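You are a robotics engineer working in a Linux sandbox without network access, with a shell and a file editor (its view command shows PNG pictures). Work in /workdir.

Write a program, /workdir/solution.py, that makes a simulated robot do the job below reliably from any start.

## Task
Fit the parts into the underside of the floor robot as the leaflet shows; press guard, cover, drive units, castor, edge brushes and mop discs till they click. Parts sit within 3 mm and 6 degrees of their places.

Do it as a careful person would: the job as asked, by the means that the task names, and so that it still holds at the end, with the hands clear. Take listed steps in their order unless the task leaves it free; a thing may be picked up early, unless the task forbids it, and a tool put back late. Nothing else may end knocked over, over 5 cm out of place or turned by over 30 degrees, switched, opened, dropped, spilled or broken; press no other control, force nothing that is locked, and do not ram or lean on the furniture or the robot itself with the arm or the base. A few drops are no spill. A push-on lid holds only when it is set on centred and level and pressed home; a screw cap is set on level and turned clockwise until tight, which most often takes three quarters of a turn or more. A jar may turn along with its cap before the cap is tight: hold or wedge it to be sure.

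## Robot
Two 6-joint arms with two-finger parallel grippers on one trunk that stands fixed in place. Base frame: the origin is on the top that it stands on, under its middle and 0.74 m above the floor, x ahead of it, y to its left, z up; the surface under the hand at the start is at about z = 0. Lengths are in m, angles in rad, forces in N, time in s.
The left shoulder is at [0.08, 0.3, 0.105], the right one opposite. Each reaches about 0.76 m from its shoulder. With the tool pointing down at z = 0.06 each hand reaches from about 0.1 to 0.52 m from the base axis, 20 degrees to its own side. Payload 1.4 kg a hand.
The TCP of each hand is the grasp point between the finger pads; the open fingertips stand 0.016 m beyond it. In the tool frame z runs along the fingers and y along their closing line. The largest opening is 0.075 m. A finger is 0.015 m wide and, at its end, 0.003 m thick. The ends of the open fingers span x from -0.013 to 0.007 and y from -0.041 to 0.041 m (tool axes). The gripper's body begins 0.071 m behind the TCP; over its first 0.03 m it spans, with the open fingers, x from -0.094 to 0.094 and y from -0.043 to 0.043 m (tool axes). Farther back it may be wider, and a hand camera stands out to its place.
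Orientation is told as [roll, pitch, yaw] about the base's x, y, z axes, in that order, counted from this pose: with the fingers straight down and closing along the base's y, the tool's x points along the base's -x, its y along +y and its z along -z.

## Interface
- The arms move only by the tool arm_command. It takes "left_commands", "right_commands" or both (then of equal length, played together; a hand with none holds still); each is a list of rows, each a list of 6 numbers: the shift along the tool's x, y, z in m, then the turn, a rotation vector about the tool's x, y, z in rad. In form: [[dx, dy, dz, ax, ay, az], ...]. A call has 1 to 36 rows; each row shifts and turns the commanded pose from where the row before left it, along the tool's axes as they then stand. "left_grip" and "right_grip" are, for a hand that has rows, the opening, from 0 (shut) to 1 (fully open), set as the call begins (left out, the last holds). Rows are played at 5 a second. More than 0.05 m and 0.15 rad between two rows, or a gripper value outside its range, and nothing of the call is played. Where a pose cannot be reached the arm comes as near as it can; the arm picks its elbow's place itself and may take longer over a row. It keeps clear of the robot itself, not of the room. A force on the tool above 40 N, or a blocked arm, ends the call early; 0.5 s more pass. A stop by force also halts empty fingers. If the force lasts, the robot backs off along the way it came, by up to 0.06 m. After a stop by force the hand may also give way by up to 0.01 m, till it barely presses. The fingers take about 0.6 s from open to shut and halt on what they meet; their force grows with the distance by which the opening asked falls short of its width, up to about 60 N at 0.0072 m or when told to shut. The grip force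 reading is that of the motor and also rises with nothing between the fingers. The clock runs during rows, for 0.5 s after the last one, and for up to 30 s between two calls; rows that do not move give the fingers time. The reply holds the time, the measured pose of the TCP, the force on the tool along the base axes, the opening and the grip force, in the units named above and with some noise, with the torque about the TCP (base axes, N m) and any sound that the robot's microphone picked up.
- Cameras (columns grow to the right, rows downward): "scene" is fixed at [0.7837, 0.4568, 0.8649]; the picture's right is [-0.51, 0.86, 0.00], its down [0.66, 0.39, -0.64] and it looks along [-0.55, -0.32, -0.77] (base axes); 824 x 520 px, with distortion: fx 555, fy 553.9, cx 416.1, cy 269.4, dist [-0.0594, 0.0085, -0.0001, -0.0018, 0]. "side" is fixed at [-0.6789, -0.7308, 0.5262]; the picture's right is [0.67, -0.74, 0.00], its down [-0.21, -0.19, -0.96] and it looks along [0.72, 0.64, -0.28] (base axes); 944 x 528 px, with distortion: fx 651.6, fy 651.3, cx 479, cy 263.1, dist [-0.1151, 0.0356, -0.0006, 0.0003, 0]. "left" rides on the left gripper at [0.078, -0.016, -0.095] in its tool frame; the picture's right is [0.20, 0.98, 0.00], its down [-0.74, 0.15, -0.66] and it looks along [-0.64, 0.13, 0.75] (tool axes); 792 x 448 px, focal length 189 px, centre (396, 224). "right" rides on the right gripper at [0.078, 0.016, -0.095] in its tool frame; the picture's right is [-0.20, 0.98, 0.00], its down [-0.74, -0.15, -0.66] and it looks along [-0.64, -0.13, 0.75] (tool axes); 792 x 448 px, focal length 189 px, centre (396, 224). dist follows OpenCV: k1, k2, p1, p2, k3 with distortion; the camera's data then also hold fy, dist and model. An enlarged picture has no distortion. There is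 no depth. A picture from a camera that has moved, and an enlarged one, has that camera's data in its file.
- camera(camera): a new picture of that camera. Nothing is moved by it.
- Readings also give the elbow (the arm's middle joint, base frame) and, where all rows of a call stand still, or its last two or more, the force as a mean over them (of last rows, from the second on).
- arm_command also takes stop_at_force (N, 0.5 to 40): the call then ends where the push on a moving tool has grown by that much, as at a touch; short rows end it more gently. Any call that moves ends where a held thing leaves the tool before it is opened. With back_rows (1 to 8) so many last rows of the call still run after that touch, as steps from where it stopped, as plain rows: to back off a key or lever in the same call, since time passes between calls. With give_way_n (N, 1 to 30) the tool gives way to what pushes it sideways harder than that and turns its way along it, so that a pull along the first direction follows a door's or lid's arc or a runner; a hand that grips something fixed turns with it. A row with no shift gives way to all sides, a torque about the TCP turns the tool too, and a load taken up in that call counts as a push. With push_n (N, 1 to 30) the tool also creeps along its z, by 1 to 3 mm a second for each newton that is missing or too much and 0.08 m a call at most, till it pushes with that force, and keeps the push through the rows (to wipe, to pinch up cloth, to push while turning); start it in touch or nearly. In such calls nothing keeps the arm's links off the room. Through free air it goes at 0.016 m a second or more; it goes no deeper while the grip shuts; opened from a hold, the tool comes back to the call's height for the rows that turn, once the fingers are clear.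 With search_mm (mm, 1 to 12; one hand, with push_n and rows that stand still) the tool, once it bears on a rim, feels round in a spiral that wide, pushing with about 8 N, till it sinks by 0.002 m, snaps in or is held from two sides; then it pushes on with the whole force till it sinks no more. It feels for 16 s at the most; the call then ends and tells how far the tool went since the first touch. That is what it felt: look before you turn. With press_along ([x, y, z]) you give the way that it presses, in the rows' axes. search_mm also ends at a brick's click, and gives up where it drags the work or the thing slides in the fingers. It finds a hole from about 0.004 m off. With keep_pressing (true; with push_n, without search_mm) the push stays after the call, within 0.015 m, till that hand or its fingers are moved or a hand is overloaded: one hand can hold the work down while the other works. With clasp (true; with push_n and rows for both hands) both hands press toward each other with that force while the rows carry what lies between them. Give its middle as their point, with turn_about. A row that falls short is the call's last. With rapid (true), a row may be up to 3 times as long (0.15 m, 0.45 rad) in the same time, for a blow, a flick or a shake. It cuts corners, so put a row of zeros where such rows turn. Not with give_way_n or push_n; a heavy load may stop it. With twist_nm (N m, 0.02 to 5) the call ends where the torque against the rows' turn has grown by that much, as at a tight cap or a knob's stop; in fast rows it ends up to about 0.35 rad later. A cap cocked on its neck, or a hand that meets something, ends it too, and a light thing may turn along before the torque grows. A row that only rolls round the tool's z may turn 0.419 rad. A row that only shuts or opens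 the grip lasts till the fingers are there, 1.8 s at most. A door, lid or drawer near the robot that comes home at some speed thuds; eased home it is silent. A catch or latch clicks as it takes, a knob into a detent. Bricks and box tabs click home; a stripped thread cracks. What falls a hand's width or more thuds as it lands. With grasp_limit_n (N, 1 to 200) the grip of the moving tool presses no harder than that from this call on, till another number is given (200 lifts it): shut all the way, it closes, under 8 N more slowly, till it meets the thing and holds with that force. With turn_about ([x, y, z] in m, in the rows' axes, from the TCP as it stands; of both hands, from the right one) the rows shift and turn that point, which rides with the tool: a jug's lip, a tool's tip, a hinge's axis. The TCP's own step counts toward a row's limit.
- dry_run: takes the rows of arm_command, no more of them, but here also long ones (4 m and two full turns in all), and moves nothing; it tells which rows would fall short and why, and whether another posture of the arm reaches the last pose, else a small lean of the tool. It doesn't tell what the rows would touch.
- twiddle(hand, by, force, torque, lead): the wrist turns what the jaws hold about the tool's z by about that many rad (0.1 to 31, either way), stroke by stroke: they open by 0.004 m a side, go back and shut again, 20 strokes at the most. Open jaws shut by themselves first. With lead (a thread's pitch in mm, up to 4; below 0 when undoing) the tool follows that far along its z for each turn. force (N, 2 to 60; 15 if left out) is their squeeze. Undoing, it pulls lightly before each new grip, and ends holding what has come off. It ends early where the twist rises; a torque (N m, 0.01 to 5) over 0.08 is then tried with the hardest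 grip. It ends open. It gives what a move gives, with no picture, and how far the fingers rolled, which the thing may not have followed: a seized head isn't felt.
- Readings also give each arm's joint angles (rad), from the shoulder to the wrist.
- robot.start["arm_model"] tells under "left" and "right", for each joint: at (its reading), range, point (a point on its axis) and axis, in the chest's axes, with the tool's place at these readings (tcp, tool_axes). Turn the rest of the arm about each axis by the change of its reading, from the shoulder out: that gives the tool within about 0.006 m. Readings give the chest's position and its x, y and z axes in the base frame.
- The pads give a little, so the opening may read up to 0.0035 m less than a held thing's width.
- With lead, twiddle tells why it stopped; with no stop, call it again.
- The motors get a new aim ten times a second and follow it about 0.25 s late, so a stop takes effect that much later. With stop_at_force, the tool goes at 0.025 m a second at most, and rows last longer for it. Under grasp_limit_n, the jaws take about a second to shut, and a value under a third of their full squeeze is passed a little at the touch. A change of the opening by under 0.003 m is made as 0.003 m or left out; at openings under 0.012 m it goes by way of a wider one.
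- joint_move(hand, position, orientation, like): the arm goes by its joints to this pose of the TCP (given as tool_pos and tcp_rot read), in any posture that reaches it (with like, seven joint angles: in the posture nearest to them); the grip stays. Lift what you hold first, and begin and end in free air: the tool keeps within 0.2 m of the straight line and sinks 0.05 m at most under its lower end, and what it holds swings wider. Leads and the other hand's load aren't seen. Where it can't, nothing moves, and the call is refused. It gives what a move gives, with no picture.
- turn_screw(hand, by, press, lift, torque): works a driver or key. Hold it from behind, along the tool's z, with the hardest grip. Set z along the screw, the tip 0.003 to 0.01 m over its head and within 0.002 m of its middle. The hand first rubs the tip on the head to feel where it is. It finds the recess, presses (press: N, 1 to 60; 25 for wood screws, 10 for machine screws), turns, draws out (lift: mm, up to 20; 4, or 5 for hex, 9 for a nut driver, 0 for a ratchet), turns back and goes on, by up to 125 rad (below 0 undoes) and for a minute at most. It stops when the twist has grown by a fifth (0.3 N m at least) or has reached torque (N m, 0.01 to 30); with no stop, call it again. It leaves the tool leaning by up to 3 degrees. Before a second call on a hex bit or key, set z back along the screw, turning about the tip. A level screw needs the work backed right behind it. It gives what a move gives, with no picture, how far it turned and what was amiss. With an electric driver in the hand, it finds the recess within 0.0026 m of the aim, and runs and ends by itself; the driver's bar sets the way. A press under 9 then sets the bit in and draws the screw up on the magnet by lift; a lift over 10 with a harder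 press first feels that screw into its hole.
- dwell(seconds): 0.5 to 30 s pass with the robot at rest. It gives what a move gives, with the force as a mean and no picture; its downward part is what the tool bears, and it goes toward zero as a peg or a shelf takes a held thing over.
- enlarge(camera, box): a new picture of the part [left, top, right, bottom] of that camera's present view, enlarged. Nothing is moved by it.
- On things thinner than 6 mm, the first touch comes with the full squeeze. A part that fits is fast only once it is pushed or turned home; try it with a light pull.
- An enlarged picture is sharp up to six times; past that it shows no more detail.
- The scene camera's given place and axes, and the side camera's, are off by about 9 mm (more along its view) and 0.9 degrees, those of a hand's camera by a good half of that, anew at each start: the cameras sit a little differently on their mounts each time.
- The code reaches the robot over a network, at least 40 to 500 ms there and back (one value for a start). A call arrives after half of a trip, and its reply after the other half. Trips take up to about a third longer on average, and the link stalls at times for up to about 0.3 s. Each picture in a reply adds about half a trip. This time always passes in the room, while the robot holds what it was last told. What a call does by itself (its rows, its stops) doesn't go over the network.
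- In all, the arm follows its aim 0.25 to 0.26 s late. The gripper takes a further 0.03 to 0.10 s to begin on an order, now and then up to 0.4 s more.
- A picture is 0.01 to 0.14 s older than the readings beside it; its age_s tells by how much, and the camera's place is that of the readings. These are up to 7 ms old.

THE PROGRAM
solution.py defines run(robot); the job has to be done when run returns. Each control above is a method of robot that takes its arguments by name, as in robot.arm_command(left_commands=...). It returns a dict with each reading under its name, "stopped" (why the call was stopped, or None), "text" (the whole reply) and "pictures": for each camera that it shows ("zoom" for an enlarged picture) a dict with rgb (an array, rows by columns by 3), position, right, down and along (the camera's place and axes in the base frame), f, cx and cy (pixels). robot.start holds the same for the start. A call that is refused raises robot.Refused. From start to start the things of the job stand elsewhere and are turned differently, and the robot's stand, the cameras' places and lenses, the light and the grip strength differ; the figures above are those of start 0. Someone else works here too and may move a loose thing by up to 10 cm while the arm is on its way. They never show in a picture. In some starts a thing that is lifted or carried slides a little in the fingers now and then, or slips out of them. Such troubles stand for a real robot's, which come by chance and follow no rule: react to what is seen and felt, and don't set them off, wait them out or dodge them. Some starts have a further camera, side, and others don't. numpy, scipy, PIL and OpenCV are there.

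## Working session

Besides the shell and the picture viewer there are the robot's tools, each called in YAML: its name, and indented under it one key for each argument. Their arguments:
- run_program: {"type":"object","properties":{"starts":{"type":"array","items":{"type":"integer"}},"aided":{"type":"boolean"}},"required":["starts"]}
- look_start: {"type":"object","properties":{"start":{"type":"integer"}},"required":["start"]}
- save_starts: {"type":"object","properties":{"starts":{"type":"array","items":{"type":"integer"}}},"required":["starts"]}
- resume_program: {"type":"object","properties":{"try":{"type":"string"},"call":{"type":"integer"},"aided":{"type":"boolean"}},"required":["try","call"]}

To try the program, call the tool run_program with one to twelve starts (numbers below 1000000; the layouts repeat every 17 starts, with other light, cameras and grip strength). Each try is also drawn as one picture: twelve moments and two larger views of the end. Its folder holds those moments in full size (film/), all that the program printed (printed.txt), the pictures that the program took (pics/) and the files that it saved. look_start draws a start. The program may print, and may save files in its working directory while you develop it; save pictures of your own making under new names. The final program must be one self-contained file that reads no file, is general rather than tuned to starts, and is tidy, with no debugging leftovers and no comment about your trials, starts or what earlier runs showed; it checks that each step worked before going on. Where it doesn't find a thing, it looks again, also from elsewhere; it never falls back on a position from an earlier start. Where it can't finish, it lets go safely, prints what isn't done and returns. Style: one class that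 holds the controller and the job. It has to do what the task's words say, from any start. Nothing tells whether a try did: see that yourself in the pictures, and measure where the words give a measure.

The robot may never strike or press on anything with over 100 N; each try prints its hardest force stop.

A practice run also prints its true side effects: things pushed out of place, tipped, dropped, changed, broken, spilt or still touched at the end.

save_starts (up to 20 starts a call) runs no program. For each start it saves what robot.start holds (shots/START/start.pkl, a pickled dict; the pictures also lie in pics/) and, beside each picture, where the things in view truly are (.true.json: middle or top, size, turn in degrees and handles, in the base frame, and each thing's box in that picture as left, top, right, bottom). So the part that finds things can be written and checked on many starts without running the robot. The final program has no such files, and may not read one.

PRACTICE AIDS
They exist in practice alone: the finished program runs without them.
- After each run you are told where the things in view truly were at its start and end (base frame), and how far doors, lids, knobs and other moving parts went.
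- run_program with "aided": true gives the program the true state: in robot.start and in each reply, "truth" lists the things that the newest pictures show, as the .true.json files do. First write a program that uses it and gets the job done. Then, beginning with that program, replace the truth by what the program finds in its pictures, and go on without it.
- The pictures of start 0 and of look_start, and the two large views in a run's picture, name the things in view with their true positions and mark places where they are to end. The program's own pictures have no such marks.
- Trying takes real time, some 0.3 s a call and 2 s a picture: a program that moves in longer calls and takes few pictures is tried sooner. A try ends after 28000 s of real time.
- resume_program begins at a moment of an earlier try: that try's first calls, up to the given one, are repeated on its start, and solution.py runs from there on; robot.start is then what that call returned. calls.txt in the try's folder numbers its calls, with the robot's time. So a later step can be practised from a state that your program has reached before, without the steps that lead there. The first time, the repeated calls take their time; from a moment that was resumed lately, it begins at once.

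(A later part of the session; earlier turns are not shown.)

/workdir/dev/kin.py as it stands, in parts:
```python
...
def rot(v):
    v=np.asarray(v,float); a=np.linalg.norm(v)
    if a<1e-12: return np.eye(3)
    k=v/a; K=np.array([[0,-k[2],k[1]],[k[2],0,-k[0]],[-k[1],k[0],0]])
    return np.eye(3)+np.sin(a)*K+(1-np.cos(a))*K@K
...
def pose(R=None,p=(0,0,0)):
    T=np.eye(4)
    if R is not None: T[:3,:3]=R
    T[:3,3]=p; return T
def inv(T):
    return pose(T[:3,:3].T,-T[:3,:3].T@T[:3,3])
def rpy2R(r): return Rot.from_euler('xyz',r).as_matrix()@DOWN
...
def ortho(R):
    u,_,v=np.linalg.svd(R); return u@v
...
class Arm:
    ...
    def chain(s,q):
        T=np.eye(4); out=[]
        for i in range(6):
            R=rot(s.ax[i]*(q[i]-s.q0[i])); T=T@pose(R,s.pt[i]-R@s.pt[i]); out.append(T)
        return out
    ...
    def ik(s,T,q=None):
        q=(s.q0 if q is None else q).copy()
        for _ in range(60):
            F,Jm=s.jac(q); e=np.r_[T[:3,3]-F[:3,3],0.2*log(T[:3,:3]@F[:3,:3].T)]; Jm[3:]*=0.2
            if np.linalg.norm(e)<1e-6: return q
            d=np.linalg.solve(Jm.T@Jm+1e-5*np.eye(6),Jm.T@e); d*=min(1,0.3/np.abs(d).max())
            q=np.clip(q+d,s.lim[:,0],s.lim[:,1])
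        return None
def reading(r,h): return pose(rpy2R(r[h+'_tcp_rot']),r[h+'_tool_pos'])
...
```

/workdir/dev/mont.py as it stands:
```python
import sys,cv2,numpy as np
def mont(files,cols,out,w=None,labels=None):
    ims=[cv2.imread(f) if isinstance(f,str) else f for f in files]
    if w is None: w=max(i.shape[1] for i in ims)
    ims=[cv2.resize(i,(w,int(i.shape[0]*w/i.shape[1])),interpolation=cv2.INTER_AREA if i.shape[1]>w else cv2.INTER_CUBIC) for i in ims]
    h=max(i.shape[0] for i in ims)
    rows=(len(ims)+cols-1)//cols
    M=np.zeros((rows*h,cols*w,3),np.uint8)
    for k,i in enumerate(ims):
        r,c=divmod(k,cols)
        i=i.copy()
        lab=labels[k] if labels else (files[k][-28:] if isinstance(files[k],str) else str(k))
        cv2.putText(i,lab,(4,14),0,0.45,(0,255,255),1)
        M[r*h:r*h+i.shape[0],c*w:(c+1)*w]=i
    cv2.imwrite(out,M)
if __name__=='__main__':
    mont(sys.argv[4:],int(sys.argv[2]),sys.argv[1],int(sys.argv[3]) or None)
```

```bash
cd /workdir; cat > dev/vis0.py <<'E'
import numpy as np,cv2
from types import SimpleNamespace as NS
from kin import *
def view(p):
    R=ortho(np.c_[p['right'],p['down'],p['along']])
    im=cv2.GaussianBlur(p['rgb'].astype(np.float32),(0,0),0.7)
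    return NS(rgb=p['rgb'],im=im,T=pose(R,p['position']),f=p['f'],c=np.array([p['cx'],p['cy']]),mask=np.ones(im.shape[:2],np.uint8))
def app(T,P): return P@T[:3,:3].T+T[:3,3]
def pix(v,X): return X[...,:2]/X[...,2:]*v.f+v.c-0.5
def lines(v,M,P,t):
    X=app(M,P); ok=X[:,2]>0.02; X[~ok,2]=1; u=pix(v,X); d=pix(v,X+1e-4*t@M[:3,:3].T)-u; d/=np.linalg.norm(d,axis=1)[:,None]+1e-12
    h,w=v.mask.shape
    ok&=(u[:,0]>3)&(u[:,0]<w-4)&(u[:,1]>3)&(u[:,1]<h-4)
    ok[ok]=v.mask[u[ok,1].astype(int),u[ok,0].astype(int)]>0
    return X,u,np.c_[-d[:,1],d[:,0]],ok
def probe(v,u,n,R,pol):
    s=np.arange(-R-2,R+3); d=np.c_[n[:,1],-n[:,0]]
    pr=0
    for k in (-1.5,0,1.5):
        g=(u[:,None]+k*d[:,None]+s[None,:,None]*n[:,None]).astype(np.float32)
        pr=pr+cv2.remap(v.im,g,None,cv2.INTER_LINEAR,borderMode=cv2.BORDER_REPLICATE)/3
    g=pr[:,2:]-pr[:,:-2]; m=np.linalg.norm(g,axis=2); lum=np.linalg.norm(pr[:,1:-1],axis=2)
    sg=np.sign(g.sum(2)); 
    a,b,c=m[:,:-2],m[:,1:-1],m[:,2:]
    st=b/(lum[:,1:-1]+25); peak=(b>=a)&(b>c)&(sg[:,1:-1]*pol[:,None]>=0)
    off=s[2:-2]+0.5*(a-c)/np.minimum(a-2*b+c,-1e-6)
    return np.where(peak,off,0),np.where(peak&(st>0.045),np.minimum(st,0.25)/0.25,0)
def measure(v,M,P,t,pol,sig):
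    X,u,n,ok=lines(v,M,P,t); idx=np.flatnonzero(ok)
    if len(idx)<3: return idx,X[idx],u[idx],n[idx],np.zeros(len(idx)),np.zeros(len(idx))
    X,u,n=X[ok],u[ok],n[ok]
    off,st=probe(v,u,n,int(2.5*sig+2),pol[ok])
    w=st*np.exp(-0.5*(off/sig)**2); k=w.argmax(1); i=np.arange(len(u))
    return idx,X,u,n,off[i,k],w[i,k]/(w.sum(1)+0.1)
def jac(v,X,n):
    a=v.f/X[:,2:]*np.c_[n,-(n*X[:,:2]).sum(1)/X[:,2]]
    return np.c_[a,np.cross(X,a)]
def icp(v,M,P,t,pol,sigs=(10,8,6,4,3,2,1.5,1,1,0.8)):
    for sig in sigs:
      for _ in range(2):
        idx,X,u,n,r,w=measure(v,M,P,t,pol,sig)
        if len(idx)<10: return M,0,0
        Jm=jac(v,X,n); H=Jm.T@(w[:,None]*Jm)/sig**2/10+np.diag([1/0.01**2]*3+[1/0.05**2]*3)
        d=np.linalg.solve(H,Jm.T@(w*r)/sig**2/10); M=pose(rot(d[3:]),d[:3])@M
    return M,w.mean(),np.sqrt((w*r*r).sum()/max(w.sum(),1e-9))
def rect(cx,cy,hx,hy,z=0,n=(16,16)):
    c=np.array([[hx,hy],[-hx,hy],[-hx,-hy],[hx,-hy],[hx,hy]])+[cx,cy]; P=[];t=[]
    for i in range(4):
        k=n[i%2]; s=(np.arange(k)+0.7)/(k+0.4); P.append(np.c_[c[i]+s[:,None]*(c[i+1]-c[i]),np.full(k,z)]); d=c[i+1]-c[i]; t.append(np.tile(np.r_[d/np.linalg.norm(d),0],(k,1)))
    return np.vstack(P),np.vstack(t)
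def circ(cx,cy,r,z=0,n=16):
    a=np.arange(n)*2*np.pi/n
    return np.c_[cx+r*np.cos(a),cy+r*np.sin(a),np.full(n,z)],np.c_[-np.sin(a),np.cos(a),0*a]
def draw(v,M,P,t,pol=None,sig=1,S=2):
    im=cv2.resize(np.clip(v.rgb[:,:,::-1]*1.5,0,255).astype(np.uint8),None,fx=S,fy=S,interpolation=cv2.INTER_CUBIC)
    idx,X,u,n,r,w=measure(v,M,P,t,np.zeros(len(P)) if pol is None else pol,sig)
    for a,b in zip(u,w): cv2.circle(im,tuple(np.round(((a+0.5)*S-0.5)*8).astype(int)),8,(0,255,0) if b>0.3 else (0,0,255),-1,cv2.LINE_AA,3)
    return im
E
cat > dev/ba_robot.py <<'E'
import pickle,sys
from vis0 import *
from mont import mont
np.set_printoptions(precision=2,suppress=True,linewidth=200)
par=dict(a1=65,a2=22,a3=-25,a4=-75,rd=130,dr=3.3,cy=119,cr=15.2,by=69,bx=36.5,bh=19.3,ry=-2.5,rx=75.5,rh=17,dx=110,dy=-5,dw=15,dh=36,uy=-82.5,ux=33.7,uh=27,px=32.5,py=114.5,pw=7,ph=6.3,mx=70,my=-84,mr=7,mz=12,ex=85,ey=84,er=3,ez=12)
def model(p):
    p=NS(**p); L=[]
    for a in (p.a1,p.a2,p.a3,p.a4):
        for s in (1,-1): L.append((circ(s*p.rd*np.cos(np.radians(a)),p.rd*np.sin(np.radians(a)),p.dr,0.1,10),-1))
    L.append((circ(0,p.cy,p.cr,0,30),1)); L.append((rect(0,p.by,p.bx,p.bh,0,(24,12)),1)); L.append((rect(0,p.ry,p.rx,p.rh,0,(40,12)),1)); L.append((rect(0,p.uy,p.ux,p.uh,0,(22,18)),1))
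    for s in (1,-1):
        L.append((rect(s*p.dx,p.dy,p.dw,p.dh,0,(10,24)),1)); L.append((rect(s*p.px,p.py,p.pw,p.ph,0.1,(4,4)),-1))
        L.append((circ(s*p.mx,p.my,p.mr,p.mz,12),-1)); L.append((circ(s*p.ex,p.ey,p.er,p.ez,8),0))
    return np.vstack([l[0][0] for l in L])*1e-3,np.vstack([l[0][1] for l in L]),np.concatenate([np.full(len(l[0][0]),l[1]) for l in L])
def fingermask(v,h):
    poly=np.array([(348,190),(315,225),(243,290),(265,360),(300,448),(500,448),(545,345),(520,290),(452,210),(436,215),(434,315),(330,330),(352,215)],float)
    if h=='right': poly=np.array([(341,205),(290,260),(220,370),(270,448),(545,448),(610,315),(520,235),(455,185),(452,240),(476,355),(356,335),(350,230)],float)
    u=(poly-[396,224])/189.1*v.f+v.c
    cv2.fillPoly(v.mask,[u.astype(np.int32)],0); v.mask=cv2.erode(v.mask,np.ones((9,9)))
if __name__=='__main__':
    V=[]
    P,t,pol=model(par)
    for run,c,yaw in (('005_start0',(0.343,0.17),-90),('005_start2',(0.342,-0.017),95)):
        D=pickle.load(open(f'../runs/{run}/data.pkl','rb'))
        W=pose(rot([0,0,np.radians(yaw)]),[*c,0.073])
        for d in D['data']:
            v=view(d['zoom']); fingermask(v,d['h']); M0=inv(v.T)@W; best=None
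            for ax in (-0.05,0,0.05):
              for ay in (-0.05,0,0.05):
                r=icp(v,pose(rot([ax,ay,0]))@M0,P,t,pol,(8,6,4,3,2,1))
                if best is None or r[1]>best[1]: best=r
            v.M,v.q,_=icp(v,best[0],P,t,pol,(2,1,1)); v.run=run; v.h=d['h']; v.r=d['r']; v.W=W; v.cmd=d['cmd']; V.append(v)
        del D
    print(np.array([v.q for v in V]))
    G=[v for v in V if v.q>0.35]
    keys=[k for k in par if k!='rd']
    for it in range(8):
        P,t,pol=model(par); dP=[(model({**par,k:par[k]+0.01})[0]-P)/0.01 for k in keys]
        H=np.eye(len(keys))*1e-2; g=np.zeros(len(keys)); res=[]
        for v in G:
            v.M,v.q,rms=icp(v,v.M,P,t,pol,(1.5,1)); res.append(rms)
            idx,X,u,n,r,w=measure(v,v.M,P,t,pol,2 if it<4 else 1); Jm=jac(v,X,n)
            K=np.stack([((d[idx]@v.M[:3,:3].T)*Jm[:,:3]).sum(1) for d in dP],1)
            A=Jm.T@(w[:,None]*Jm); B=Jm.T@(w[:,None]*K); S=np.linalg.solve(A,B)
            H+=K.T@(w[:,None]*K)-B.T@S; g+=K.T@(w*r)-S.T@(Jm.T@(w*r))
        for k,x in zip(keys,np.linalg.solve(H,g)): par[k]+=x
    print(np.mean(res),len(G),{k:round(float(x),2) for k,x in par.items()})
    pickle.dump([dict(M=v.M,q=v.q,run=v.run,h=v.h,r=v.r,W=v.W,T=v.T,cmd=v.cmd) for v in V],open('../tmp/ba.pkl','wb'))
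    mont([draw(v,v.M,P,t,pol) for v in G[2:4]],1,'../tmp/m1.png')
E
cd dev; time python3 ba_robot.py
```

```text
[0.86 0.84 0.84 0.79 0.84 0.85 0.84 0.83 0.84 0.84 0.85 0.86 0.82 0.82 0.84 0.84 0.84 0.86 0.82 0.82 0.83 0.85 0.87 0.83 0.85 0.83 0.79 0.84 0.84 0.83 0.81 0.84 0.86 0.81 0.85 0.85 0.86 0.82 0.83
 0.83 0.81 0.82 0.77 0.81 0.77 0.84 0.82 0.84 0.78 0.8  0.77 0.73 0.73 0.85 0.79 0.81 0.8  0.84 0.86 0.69 0.77 0.74 0.8  0.48 0.8  0.81 0.81 0.77 0.78 0.79 0.79 0.8  0.75 0.77 0.8  0.8  0.4  0.72
 0.79 0.78]
0.28281662896785387 80 {'a1': 63.99, 'a2': 22.0, 'a3': -24.98, 'a4': -75.0, 'rd': 130.0, 'dr': 2.85, 'cy': 118.74, 'cr': 15.06, 'by': 69.58, 'bx': 36.64, 'bh': 19.26, 'ry': -2.04, 'rx': 76.12, 'rh': 17.26, 'dx': 110.54, 'dy': -4.09, 'dw': 15.18, 'dh': 36.64, 'uy': -81.87, 'ux': 34.23, 'uh': 27.09, 'px': 32.76, 'py': 113.58, 'pw': 6.23, 'ph': 7.24, 'mx': 70.67, 'my': -83.92, 'mr': 7.76, 'mz': 9.83, 'ex': 86.0, 'ey': 84.91, 'er': 3.59, 'ez': 11.2}
real	0m30.842s
user	0m30.302s
sys	0m0.597s
```

View /workdir/tmp/m1.png

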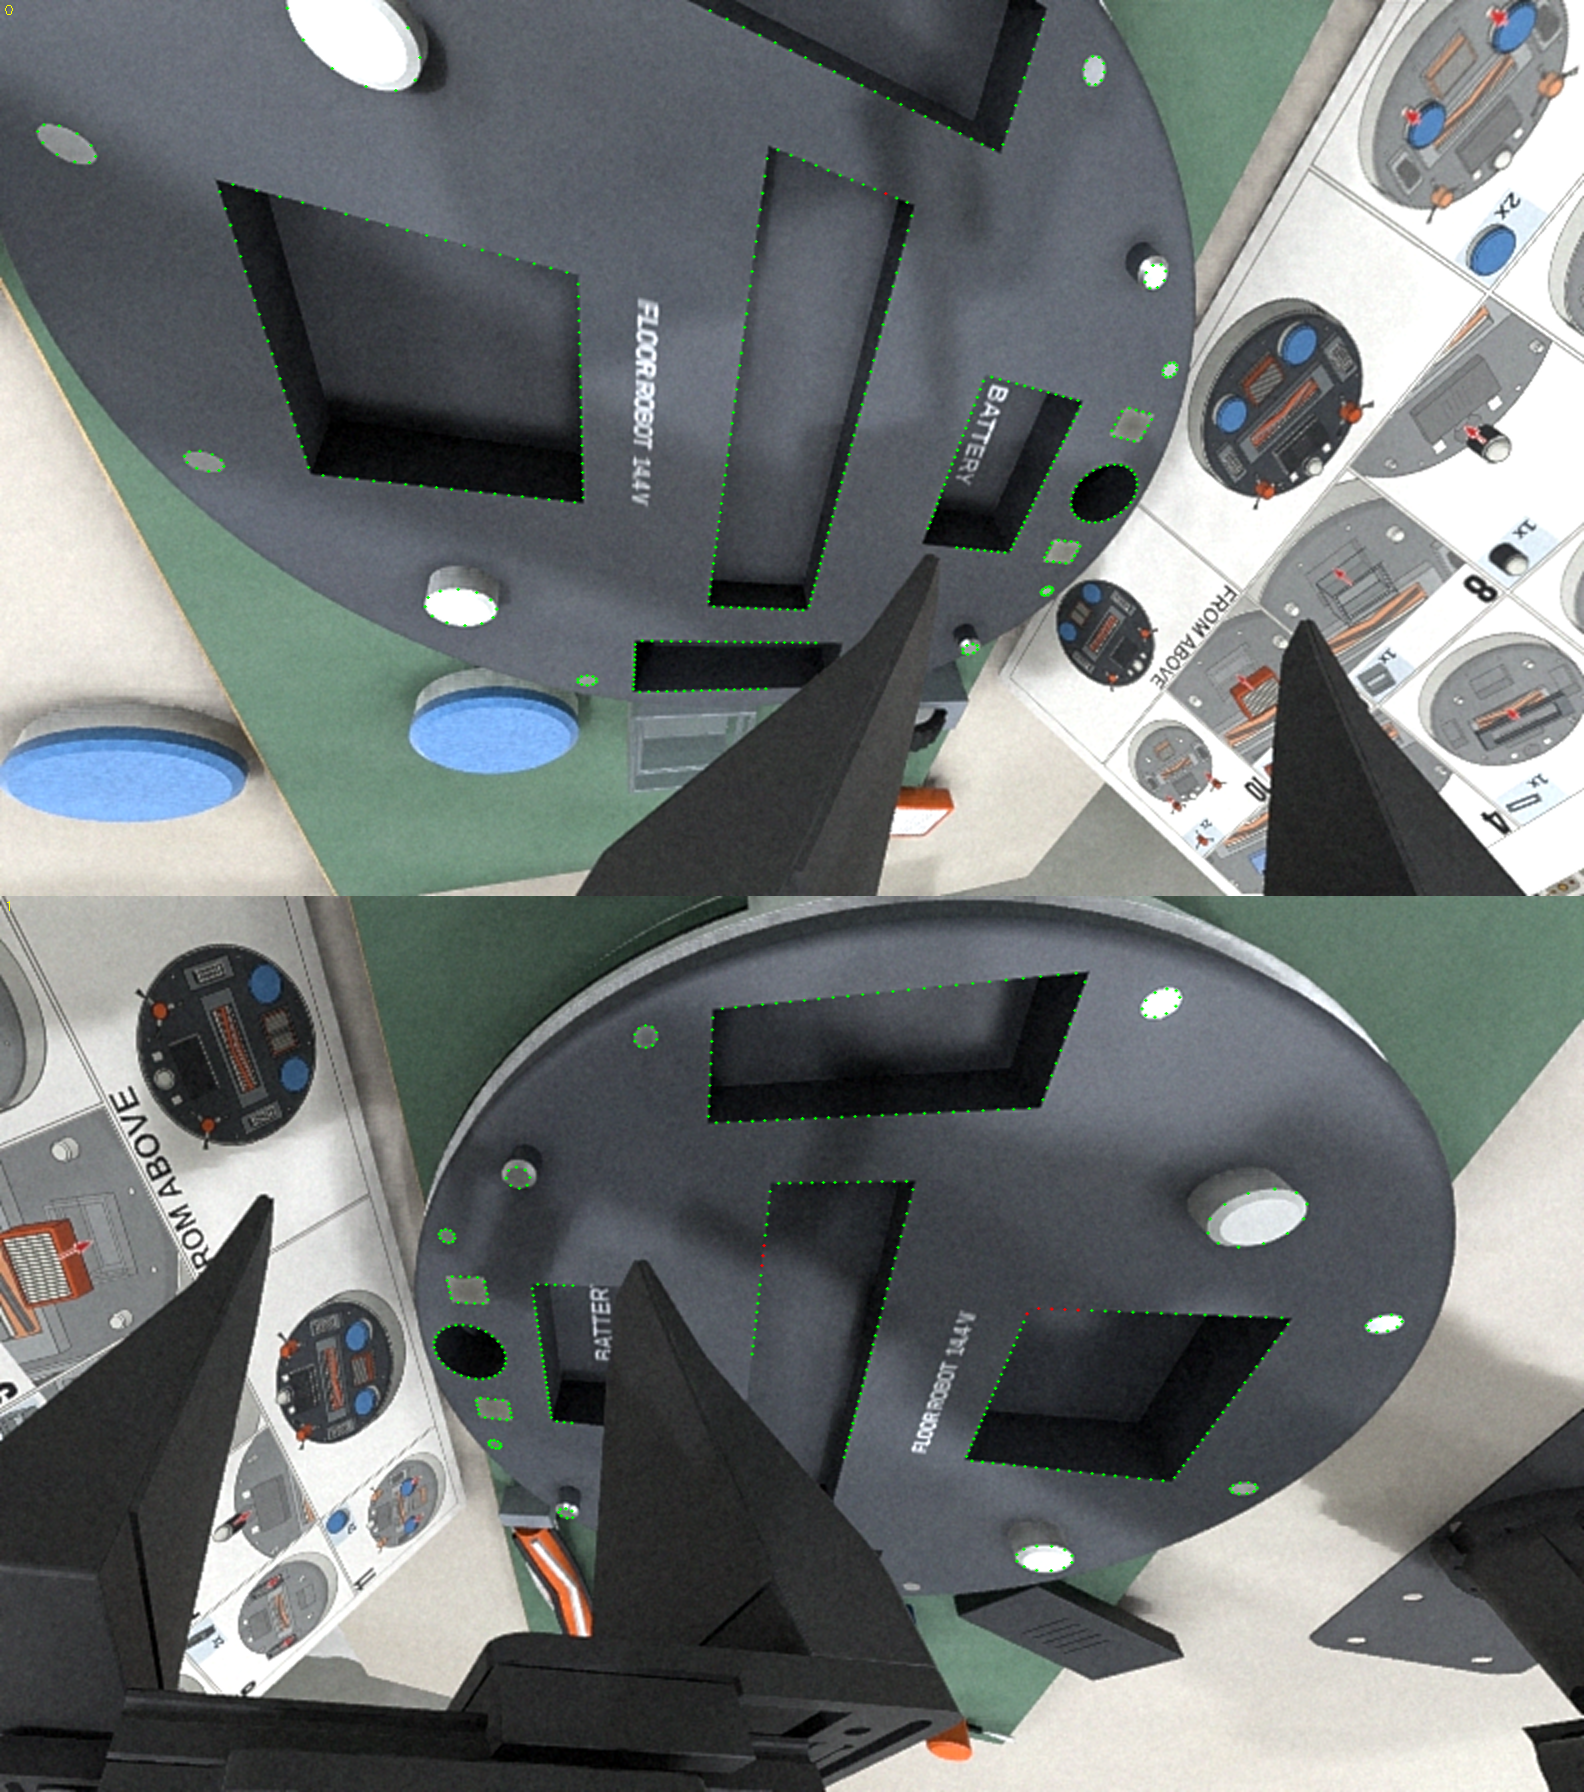

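```bash
cd /workdir/dev; cat > kinerr.py <<'E'
import pickle
from vis0 import *
from scipy.optimize import least_squares
np.set_printoptions(precision=1,suppress=True,linewidth=200)
B=pickle.load(open('../tmp/ba.pkl','rb'))
for run,h in (('005_start0','left'),('005_start2','left'),('005_start2','right')):
    st=pickle.load(open(f"../shots/{run.split('start')[1]}/start.pkl",'rb')); A=Arm(st,h)
    D=[b for b in B if b['run']==run and b['h']==h and b['q']>0.65]
    Tc=inv(reading(D[0]['r'],h))@D[0]['T']
    Q=np.array([np.array(b['r'][h+'_joint angles'])[J] for b in D])
    Q=np.array([A.ik(reading(b['r'],h),q) for b,q in zip(D,Q)])
    def err(X,Y): return np.r_[(X[:3,3]-Y[:3,3])*1e3,log(X[:3,:3]@Y[:3,:3].T)*1e3]
    E=np.array([err(b['W']@inv(b['M'])@inv(Tc),reading(b['r'],h)) for b in D])
    print(run,h,'raw mean',E.mean(0),'std',E.std(0))
    def grav(q):
        ch=A.chain(q); out=np.zeros(6)
        coms=[(1,(A.pt[1]+A.pt[2])/2,1.2),(2,(A.pt[2]+A.pt[3])/2,0.9),(3,A.pt[4],0.45),(4,A.pt[5],0.4),(5,A.pt[5]-[0,0,0.05],0.6)]
        for i in range(6):
            a=ch[i][:3,:3]@A.ax[i]; p=app(ch[i],A.pt[i])
            out[i]=sum(np.cross(app(ch[k],c)-p,[0,0,-9.8*m])@a for k,c,m in coms if k>=i)
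        return out
    G=np.array([grav(q) for q in Q]); print('grav',G.mean(0),G.std(0))
    for mode in range(4):
        def res(x,full=False):
            W=D[0]['W']@pose(rot([0,0,x[3]]),x[:3]); C=Tc@pose(rot(x[7:10]),x[4:7]); R=[]
            for b,q,g in zip(D,Q,G):
                qq=q+x[10:16]+(mode>0)*x[16:22]*g+(mode>1)*x[22:28]*np.tanh(g/0.05)*(np.arange(6)>2)+(mode>2)*x[28:34]*(q-Q.mean(0))
                R.append(err(W@inv(b['M']),A.fk(qq)@C)*[1,1,1,0.2,0.2,0.2])
            if full: return np.array(R)*[1,1,1,5,5,5]
            return np.r_[np.ravel(R),x[:2]/0.0005,x[2]/0.003,x[3]/0.005,x[4:]/0.05]
        x=least_squares(res,np.zeros(34),loss='soft_l1').x
        print(mode,'res',res(x,True).std(0),'W',x[:4]*1e3,'cam',x[4:10]*1e3,'\n   off',x[10:16]*1e3,'flex',x[16:22]*1e3,'play',x[22:28]*1e3,'gain',x[28:]*1e3)
E
python3 kinerr.py
```

```text
005_start0 left raw mean [-10.3  -5.7   7.6 -18.1 -47.4  10. ] std [ 5.4  9.8  2.8 14.1  8.5  2.8]
grav [0.  4.3 5.1 0.6 0.  0. ] [0.  1.9 0.2 0.3 0.2 0. ]
0 res [1.5 1.  1.6 3.6 2.8 3.2] W [ 0.1 16.6 -2.6 -2.8] cam [ -2.6  -3.8 -10.1  -5.1   2.6   0.1] 
   off [ -1.9  13.2 -11.1 -53.2   2.9   2. ] flex [0. 0. 0. 0. 0. 0.] play [0. 0. 0. 0. 0. 0.] gain [0. 0. 0. 0. 0. 0.]
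1 res [1.4 0.9 1.6 3.7 2.3 3.1] W [ 0.1 16.7 -4.2 -2.8] cam [-2.6 -4.2 -9.6 -5.   2.2 -0.2] 
   off [ -2.1   8.6 -23.5 -58.1   2.9   2. ] flex [-0.   0.8  3.3  2.6  2.6 -6.2] play [0. 0. 0. 0. 0. 0.] gain [0. 0. 0. 0. 0. 0.]
2 res [1.4 0.9 1.7 3.5 2.3 2.9] W [ 0.1 16.7 -4.6 -2.8] cam [-2.6 -4.5 -9.4 -5.2  2.6 -0.7] 
   off [ -2.2   8.8 -22.3 -54.1   2.9   2.6] flex [ 0.   0.8  3.   3.5 -1.6 -1.8] play [ -0.   -0.   -0.   -4.3   0.9 -52.6] gain [0. 0. 0. 0. 0. 0.]
3 res [0.7 0.7 1.  3.7 3.6 3.3] W [ 0.2 18.4 -6.5 -0.8] cam [-2.5 -5.3 -7.6 -6.1  3.3 -0.6] 
   off [ -3.4   8.8 -15.2 -64.5   2.6   3. ] flex [-0.   1.5  1.2  9.1 19.  -2. ] play [ -0.   -0.    0.    3.3   1.3 -66.5] gain [ 3.5 11.  29.  19.8 12.7  1.5]
005_start2 left raw mean [ -3.3   3.8   4.5 -21.   -4.3 -10. ] std [ 4.2  3.3  1.8 13.9 11.6  6.4]
grav [0.  6.  5.2 0.7 0.  0. ] [0.  2.  0.2 0.2 0.2 0. ]
0 res [1.9 1.3 1.5 2.8 3.1 4. ] W [-1.4 -1.6 -0.7 -9.5] cam [  5.5   5.   -8.7 -18.1  -3.6  10.5] 
   off [ -4.9   2.   22.  -29.7 -30.  -11.1] flex [0. 0. 0. 0. 0. 0.] play [0. 0. 0. 0. 0. 0.] gain [0. 0. 0. 0. 0. 0.]
1 res [1.9 1.2 1.4 3.7 2.3 3.8] W [ -1.   -1.1  -0.9 -10. ] cam [  5.5   4.6  -8.3 -17.1  -4.3  10.3] 
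   off [ -4.9  -8.3  25.9 -33.1 -29.5 -11.3] flex [ 0.   1.1 -0.4  6.8 11.3 -2.9] play [0. 0. 0. 0. 0. 0.] gain [0. 0. 0. 0. 0. 0.]
2 res [1.9 1.2 1.4 3.6 2.3 3.2] W [-0.9 -1.1 -1.1 -9.9] cam [  5.5   4.5  -8.3 -17.9  -3.8   9.8] 
   off [ -4.8  -7.9  29.8 -16.3 -29.2 -10.7] flex [ -0.    1.1  -1.1   6.5 -10.7  -1.8] play [  0.    0.    0.  -16.3   4.  -50.8] gain [0. 0. 0. 0. 0. 0.]
3 res [1.2 0.7 1.3 2.9 2.3 4.6] W [ -1.6  -2.2   0.3 -12. ] cam [  5.4   3.4  -4.5 -17.5  -4.5  11.3] 
   off [ -6.7 -13.4  27.1  -8.7 -30.8 -12.2] flex [ 0.   2.1 -4.4 12.5 -7.5 -2.1] play [ -0.   -0.    0.   -8.7   2.6 -75.7] gain [17.1 10.2 20.5 13.5  0.6  2. ]
005_start2 right raw mean [ -9.5  -9.   -2.7  17.4  58.9 -63.3] std [ 1.9  4.   3.  15.1 11.6 10.5]
grav [ 0.   4.8  5.3  0.7 -0.   0. ] [0.  1.8 0.2 0.2 0.1 0. ]
0 res [1.6 1.4 1.2 3.  2.3 2.9] W [  1.5  -0.5   0.8 -23.4] cam [  1.8  -3.5  -7.    0.5 -20.2  32.6] 
   off [-20.3   1.8   9.8  24.  -28.6  44.4] flex [0. 0. 0. 0. 0. 0.] play [0. 0. 0. 0. 0. 0.] gain [0. 0. 0. 0. 0. 0.]
1 res [1.5 1.2 1.2 3.1 1.6 2.8] W [  0.5  -0.3  -0.7 -25.4] cam [  2.1  -4.1  -6.8   0.  -19.5  33.3] 
   off [-22.4  -9.4  12.7  16.9 -28.   44.2] flex [ 0.   1.5  0.6  8.2 13.7 -3.2] play [0. 0. 0. 0. 0. 0.] gain [0. 0. 0. 0. 0. 0.]
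2 res [1.5 1.2 1.2 3.1 1.6 2.3] W [  0.5  -0.2  -0.7 -25.4] cam [  2.   -4.4  -6.6  -0.1 -19.7  33.5] 
   off [-22.5  -9.1  13.1   9.3 -28.1  44.8] flex [-0.   1.5  0.3  7.8  9.6 -1.5] play [  0.   -0.   -0.    9.3   0.8 -37.8] gain [0. 0. 0. 0. 0. 0.]
3 res [0.9 0.8 0.9 2.7 1.5 3.5] W [  0.9  -0.4  -0.7 -25. ] cam [  2.2  -6.2  -4.6  -1.1 -19.7  33.4] 
   off [-22.3 -10.8  17.8  13.  -29.   44.8] flex [ 0.   2.1 -2.9 14.3  0.5 -1.6] play [ -0.    0.   -0.   13.    1.  -40.1] gain [16.2 11.7 20.7 18.1 -2.9  0.8]
```

```bash
cd /workdir/dev; cat > kinerr.py <<'E'
import pickle
from vis0 import *
from scipy.optimize import least_squares
np.set_printoptions(precision=1,suppress=True,linewidth=200)
B=pickle.load(open('../tmp/ba.pkl','rb'))
for run,h in (('005_start0','left'),('005_start2','left'),('005_start2','right')):
    st=pickle.load(open(f"../shots/{run.split('start')[1]}/start.pkl",'rb')); A=Arm(st,h)
    D=[b for b in B if b['run']==run and b['h']==h and b['q']>0.65]
    Tc=inv(reading(D[0]['r'],h))@D[0]['T']
    Q=np.array([np.array(b['r'][h+'_joint angles'])[J] for b in D])
    Q=np.array([A.ik(reading(b['r'],h),q) for b,q in zip(D,Q)])
    def err(X,Y): return np.r_[(X[:3,3]-Y[:3,3])*1e3,log(X[:3,:3]@Y[:3,:3].T)*1e3]
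    def grav(q):
        ch=A.chain(q); out=np.zeros(6)
        coms=[(1,(A.pt[1]+A.pt[2])/2,1.2),(2,(A.pt[2]+A.pt[3])/2,0.9),(3,A.pt[4],0.45),(4,A.pt[5],0.4),(5,A.pt[5]-[0,0,0.05],0.6)]
        for i in range(6):
            a=ch[i][:3,:3]@A.ax[i]; p=app(ch[i],A.pt[i])
            out[i]=sum(np.cross(app(ch[k],c)-p,[0,0,-9.8*m])@a for k,c,m in coms if k>=i)
        return out
    G=np.array([grav(q) for q in Q]); print(run,h)
    for mode in range(4):
        def res(x,full=False):
            W=D[0]['W']@pose(rot([0,0,x[3]]),x[:3]); C=Tc@pose(rot(x[7:10]),x[4:7]); R=[]
            for b,q,g in zip(D,Q,G):
                qq=q+x[10:16]+(mode>0)*x[16:22]*g+(mode>1)*x[28:34]*(q-Q.mean(0))
                M=b['M'].copy(); M[:3,3]*=1+x[34]
                ch=A.chain(qq); T=ch[-1]@A.T0
                if mode>2: T[:3,3]+=sum(ch[k][:3,:3]@x[35+3*k:38+3*k] for k in range(5))*0.1; T=pose(rot(np.r_[x[22:24],0]))@T
                R.append(err(W@inv(M),T@C)*[1,1,1,0.2,0.2,0.2])
            if full: return np.array(R)*[1,1,1,5,5,5]
            return np.r_[np.ravel(R),x/0.05]
        x=least_squares(res,np.zeros(50)).x
        print(mode,'res',res(x,True).std(0),'scale',round(130*(1+x[34]),2),'W',x[:4]*1e3,'cam',x[4:10]*1e3,'\n   off',x[10:16]*1e3,'flex',x[16:22]*1e3,'gain',x[28:34]*1e3, x[35:]*100 if mode>2 else '')
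E
python3 kinerr.py
```

```text
005_start0 left
0 res [0.5 0.5 0.9 3.5 2.9 3.2] scale 126.39 W [-1.6 12.6  2.4 -3.2] cam [-2.4 -1.3 -6.  -5.7  2.8 -0.1] 
   off [ -1.1  -1.2   0.9 -50.    3.    2.2] flex [0. 0. 0. 0. 0. 0.] gain [0. 0. 0. 0. 0. 0.] 
1 res [0.6 0.5 0.9 3.5 2.4 3.2] scale 126.45 W [-1.5 12.6  1.1 -3.2] cam [-2.4 -1.5 -5.9 -5.4  2.6 -0.3] 
   off [ -1.1  -5.1  -8.5 -53.8   3.    2.3] flex [-0.   0.6  2.7  0.6 -0.  -5.9] gain [0. 0. 0. 0. 0. 0.] 
2 res [0.6 0.5 0.9 3.3 2.2 3. ] scale 125.95 W [-1.8 11.9  3.3 -3. ] cam [-2.4 -1.3 -5.5 -5.5  2.4 -0.7] 
   off [ -1.    7.6 -16.1 -44.2   3.2   2.5] flex [-0.  -2.6  3.1 -5.3 23.  -4.8] gain [ -2.5  19.4  -3.8 -13.8  12.5  -0.7] 
3 res [0.4 0.4 0.3 2.2 1.5 2.4] scale 125.74 W [ 0.   7.8  5.3 -3.7] cam [-2.5 -1.2 -5.4 -4.   1.6 -1.8] 
   off [ -2.7  13.8 -22.  -38.6  -5.2   2.8] flex [-0.  -3.5  3.9 -0.1  8.  -1.5] gain [ -2.3  27.5  -6.3 -10.6  -3.5  -0.4] [-1.  -0.2 -0.1  0.8 -0.2 -1.4  0.3 -0.2 -0.7 -0.4 -0.2 -0.8 -0.4  0.1  0. ]
005_start2 left
0 res [0.4 0.4 1.  2.7 2.9 4.1] scale 126.46 W [-1.1 -3.8  4.8 -9.1] cam [  5.1   5.2   0.9 -18.3  -5.1  11.1] 
   off [ -8.1   2.7  -2.   -5.3 -30.4 -12.4] flex [0. 0. 0. 0. 0. 0.] gain [0. 0. 0. 0. 0. 0.] 
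1 res [0.4 0.4 1.  2.9 2.3 3.9] scale 126.58 W [-1.1 -3.8  4.4 -9.2] cam [  5.1   4.9   1.  -17.7  -5.3  11. ] 
   off [ -8.2  -1.3 -17.3  -5.4 -30.3 -12.5] flex [-0.   0.5  2.9  0.5  5.8 -3.6] gain [0. 0. 0. 0. 0. 0.] 
2 res [0.4 0.4 1.  2.9 2.5 3.5] scale 126.51 W [-1.  -3.5  3.8 -9.2] cam [  5.1   4.7   1.  -17.6  -5.2  11.1] 
   off [ -8.3  -0.1 -17.1  -9.3 -30.1 -12.5] flex [ -0.    0.2   3.5   2.5 -10.7  -1.7] gain [ 0.7  1.3 -1.3  2.3 -9.8 -2.4] 
3 res [0.3 0.3 0.2 1.2 1.4 2.7] scale 127.23 W [-2.1  0.5  4.2 -9.6] cam [  5.3   3.8   0.7 -13.9  -4.9   9.8] 
   off [-10.3   5.    3.   -7.7 -42.3 -11.3] flex [-0.   1.  -1.3  5.5 10.5 -0.5] gain [ 1.8  1.4  4.  -0.8 -7.8 -0.1] [-1.   0.  -0.  -0.1  0.  -0.4  0.7  0.  -0.4 -0.1  0.  -0.  -0.1 -0.2  0. ]
005_start2 right
0 res [0.6 0.5 0.7 2.8 2.4 3. ] scale 126.59 W [ 6.9  5.5  4.6 -4. ] cam [  3.3  -2.8  -2.   -0.4 -22.1  35.7] 
   off [  0.5   4.2   0.3  32.7 -28.4  41.9] flex [0. 0. 0. 0. 0. 0.] gain [0. 0. 0. 0. 0. 0.] 
1 res [0.6 0.4 0.7 2.5 1.7 2.9] scale 126.7 W [ 6.8  5.7  3.6 -4. ] cam [  3.3  -3.3  -1.8  -0.7 -21.6  36.2] 
   off [  0.4   0.6 -11.4  31.  -27.9  41.9] flex [-0.   0.5  2.7  1.2 11.8 -5.2] gain [0. 0. 0. 0. 0. 0.] 
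2 res [0.6 0.4 0.6 2.6 1.8 2.2] scale 126.31 W [ 6.5  6.4  4.1 -3.9] cam [  3.3  -3.2  -1.7  -0.6 -21.8  35.8] 
   off [  0.3   0.3 -11.2  31.1 -28.3  41.8] flex [-0.   0.3  3.  -0.7  3.8 -1.5] gain [-1.  -1.9 -4.1 -2.  -4.8 -3.2] 
3 res [0.5 0.4 0.2 1.7 1.4 1.7] scale 127.27 W [10.8  7.9  4.8 -4.1] cam [  3.5  -4.6  -1.8   1.3 -22.1  37.1] 
   off [ -1.2   3.9   0.   24.9 -39.1  43. ] flex [-0.   0.6  1.3  4.4  6.7 -0.1] gain [-0.3  2.7  1.7  0.5 -6.8 -1.1] [ 0.  -0.  -0.1  0.1 -0.  -0.2  0.2 -0.   1.   0.4 -0.   0.5  0.4  0.5 -0. ]
```

```bash
cd /workdir
cat > solution.py <<'E'
import sys,time,pickle,json
sys.path.insert(0,'/workdir/dev')
from kin import *
import cv2
def proj(p,X):
    d=np.asarray(X)-p['position']; return np.array([p['cx']+p['f']*d@p['right']/(d@p['along']),p['cy']+p['f']*d@p['down']/(d@p['along'])])
def run(robot):
    rng=np.random.default_rng(1)
    data=[]
    sc=robot.start['pictures']
    things=json.load(open('/workdir/shots/0/pics/000_scene.true.json'))['things']
    for h in ['left','right']:
        A=Arm(robot.start,h); T0=reading(robot.start,h); p=sc[h]
        Tc=inv(T0)@pose(np.c_[p['right'],p['down'],p['along']],p['position'])
        r=robot.joint_move(hand=h,position=[0.3,0.3 if h=='left' else -0.3,0.17],orientation=[0,-0.1,0])
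        for th in things:
          cen=np.array(th['centre'])
          if 'floor' in th['name'] or (cen[1]>0.17)!=(h=='left'): continue
          n=0
          for _ in range(4000):
            if n>=6: break
            pos=np.r_[cen[:2]+rng.uniform(-0.12,0.12,2),rng.uniform(0.11,0.14)]
            rpy=[rng.normal()*0.3,rng.normal()*0.25,rng.uniform(-2.6,2.6)]
            T=pose(rpy2R(rpy),pos); C=T@Tc
            d=cen-C[:3,3]; u=(C[:3,:3].T@d); u=u[:2]/u[2]*189+[396,224]
            if not(300<u[0]<490 and 70<u[1]<165) or T[2,2]>-0.85: continue
            if (T@[-0.094,0,-0.07,1])[2]<0.13 or C[2,3]<0.14 or (T@[-0.094,0,-0.07,1])[0]>0.5: continue
            q=A.ik(T)
            if q is None or (np.minimum(q-A.lim[:,0],A.lim[:,1]-q)<0.06).any(): continue
            try:
                r=robot.joint_move(hand=h,position=pos.tolist(),orientation=rpy)
            except robot.Refused as e: print(e); continue
            r=robot.dwell(seconds=0.8)
            pic=robot.camera(camera=h)['pictures'][h]
            w=max(80,189*max(th['size'])/(d@C[:3,2])*1.2); hh=w*448/792
            u=proj(pic,cen); u=np.clip(u,[w,hh],[792-w,448-hh])
            z=robot.enlarge(camera=h,box=[int(u[0]-w),int(u[1]-hh),int(u[0]+w),int(u[1]+hh)])['pictures']['zoom']
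            data.append(dict(h=h,th=th,r={k:v for k,v in r.items() if k!='text'},cmd=T,pic=pic,zoom=z)); n+=1
          print(th['name'],n)
        r=robot.joint_move(hand=h,position=[0.25,0.5 if h=='left' else -0.5,0.17],orientation=[0,-0.1,0])
    pickle.dump(dict(start=robot.start,data=data),open('data.pkl','wb'))
E
```

```text
(no output)
```

run_program:
  starts: [0]

```text
start 0: the program ran to its end; ended at 293 s after 318 calls; force stops 0; side effects: none; picture: runs/006_start0/film.png
truly, at the start (base frame, m): floor robot middle [0.343, 0.17, 0.049], turned -90.0 degrees; brush roller middle [0.455, 0.416, 0.028], turned 101.0 degrees; battery pack middle [0.292, 0.421, 0.028], turned 178.0 degrees; dust box middle [0.33, -0.04, 0.029], turned -90.0 degrees; filter cassette middle [0.485, -0.18, 0.022], turned -17.0 degrees; roller guard middle [0.375, 0.44, 0.019], turned -90.0 degrees; battery cover middle [0.195, 0.39, 0.018], turned 149.0 degrees; drive unit middle [0.435, -0.02, 0.039], turned -90.0 degrees; edge brush middle [0.287, 0.5, 0.023], turned -90.0 degrees; mop disc middle [0.144, -0.072, 0.011], turned -118.0 degrees; drive unit middle [0.427, -0.09, 0.026], turned 44.0 degrees; edge brush middle [0.207, 0.534, 0.023], turned -81.0 degrees; mop disc middle [0.256, -0.038, 0.023], turned -6.0 degrees; ball castor middle [0.382, -0.191, 0.026], turned -141.0 degrees; floor robot board middle [0.335, 0.17, 0.006], turned -90.0 degrees; floor robot leaflet middle [0.612, 0.173, 0.133], turned -91.0 degrees
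truly, at the end (base frame, m): floor robot middle [0.343, 0.17, 0.049], turned -90.0 degrees; brush roller middle [0.455, 0.416, 0.028], turned 101.0 degrees; battery pack middle [0.292, 0.421, 0.028], turned 178.0 degrees; dust box middle [0.33, -0.04, 0.029], turned -90.0 degrees; filter cassette middle [0.485, -0.18, 0.022], turned -17.0 degrees; roller guard middle [0.375, 0.44, 0.019], turned -90.0 degrees; battery cover middle [0.195, 0.39, 0.018], turned 149.0 degrees; drive unit middle [0.435, -0.02, 0.039], turned -90.0 degrees; edge brush middle [0.287, 0.5, 0.023], turned -90.0 degrees; mop disc middle [0.144, -0.072, 0.011], turned -118.0 degrees; drive unit middle [0.427, -0.09, 0.026], turned 44.0 degrees; edge brush middle [0.207, 0.534, 0.023], turned -81.0 degrees; mop disc middle [0.256, -0.038, 0.023], turned -6.0 degrees; ball castor middle [0.382, -0.191, 0.026], turned -141.0 degrees; floor robot board middle [0.335, 0.17, 0.006], turned -90.0 degrees; teal card box right front ear middle [-0.027, 0.363, -0.103], turned to -0.0 degrees (shut 90.0, open 0.0)
truly, parts that move: teal card box right front ear turns from 90 (shut) to 0 (open) degrees: -0 at the start, -0 to -0 on the way, -0 at the end; teal card box right side turns from 90 (shut) to 0 (open) degrees: 0 at the start, 0 to 0 on the way, 0 at the end; teal card box right lid wing turns from 90 (shut) to 0 (open) degrees: 0 at the start, 0 to 0 on the way, 0 at the end
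brush roller 6
battery pack 6
roller guard 6
it found no way there; nothing moved
it found no way there; nothing moved
battery cover 6
edge brush 6
edge brush 6
dust box 6
filter cassette 6
drive unit 6
mop disc 6
drive unit 6
mop disc 6
ball castor 6
```

```bash
cd /workdir; R=$(ls -d runs/* | tail -1); echo $R; python3 - <<E
import pickle,sys
sys.path.insert(0,'dev')
from mont import mont
import numpy as np
D=pickle.load(open('$R/data.pkl','rb'))['data']
print(len(D))
b=lambda i:np.clip(D[i]['zoom']['rgb'][:,:,::-1]*1.4,0,255).astype(np.uint8)
L=[0,1,2,6,12,13,18,19,24,25,26,31]
mont([b(i) for i in L],3,'tmp/m1.png',660,[str(i) for i in L])
L=[36,37,42,43,48,49,54,55,60,61,72,73]
mont([b(i) for i in L if i<len(D)],3,'tmp/m2.png',660,[str(i) for i in L])
E
```

```text
runs/006_start0
78
```

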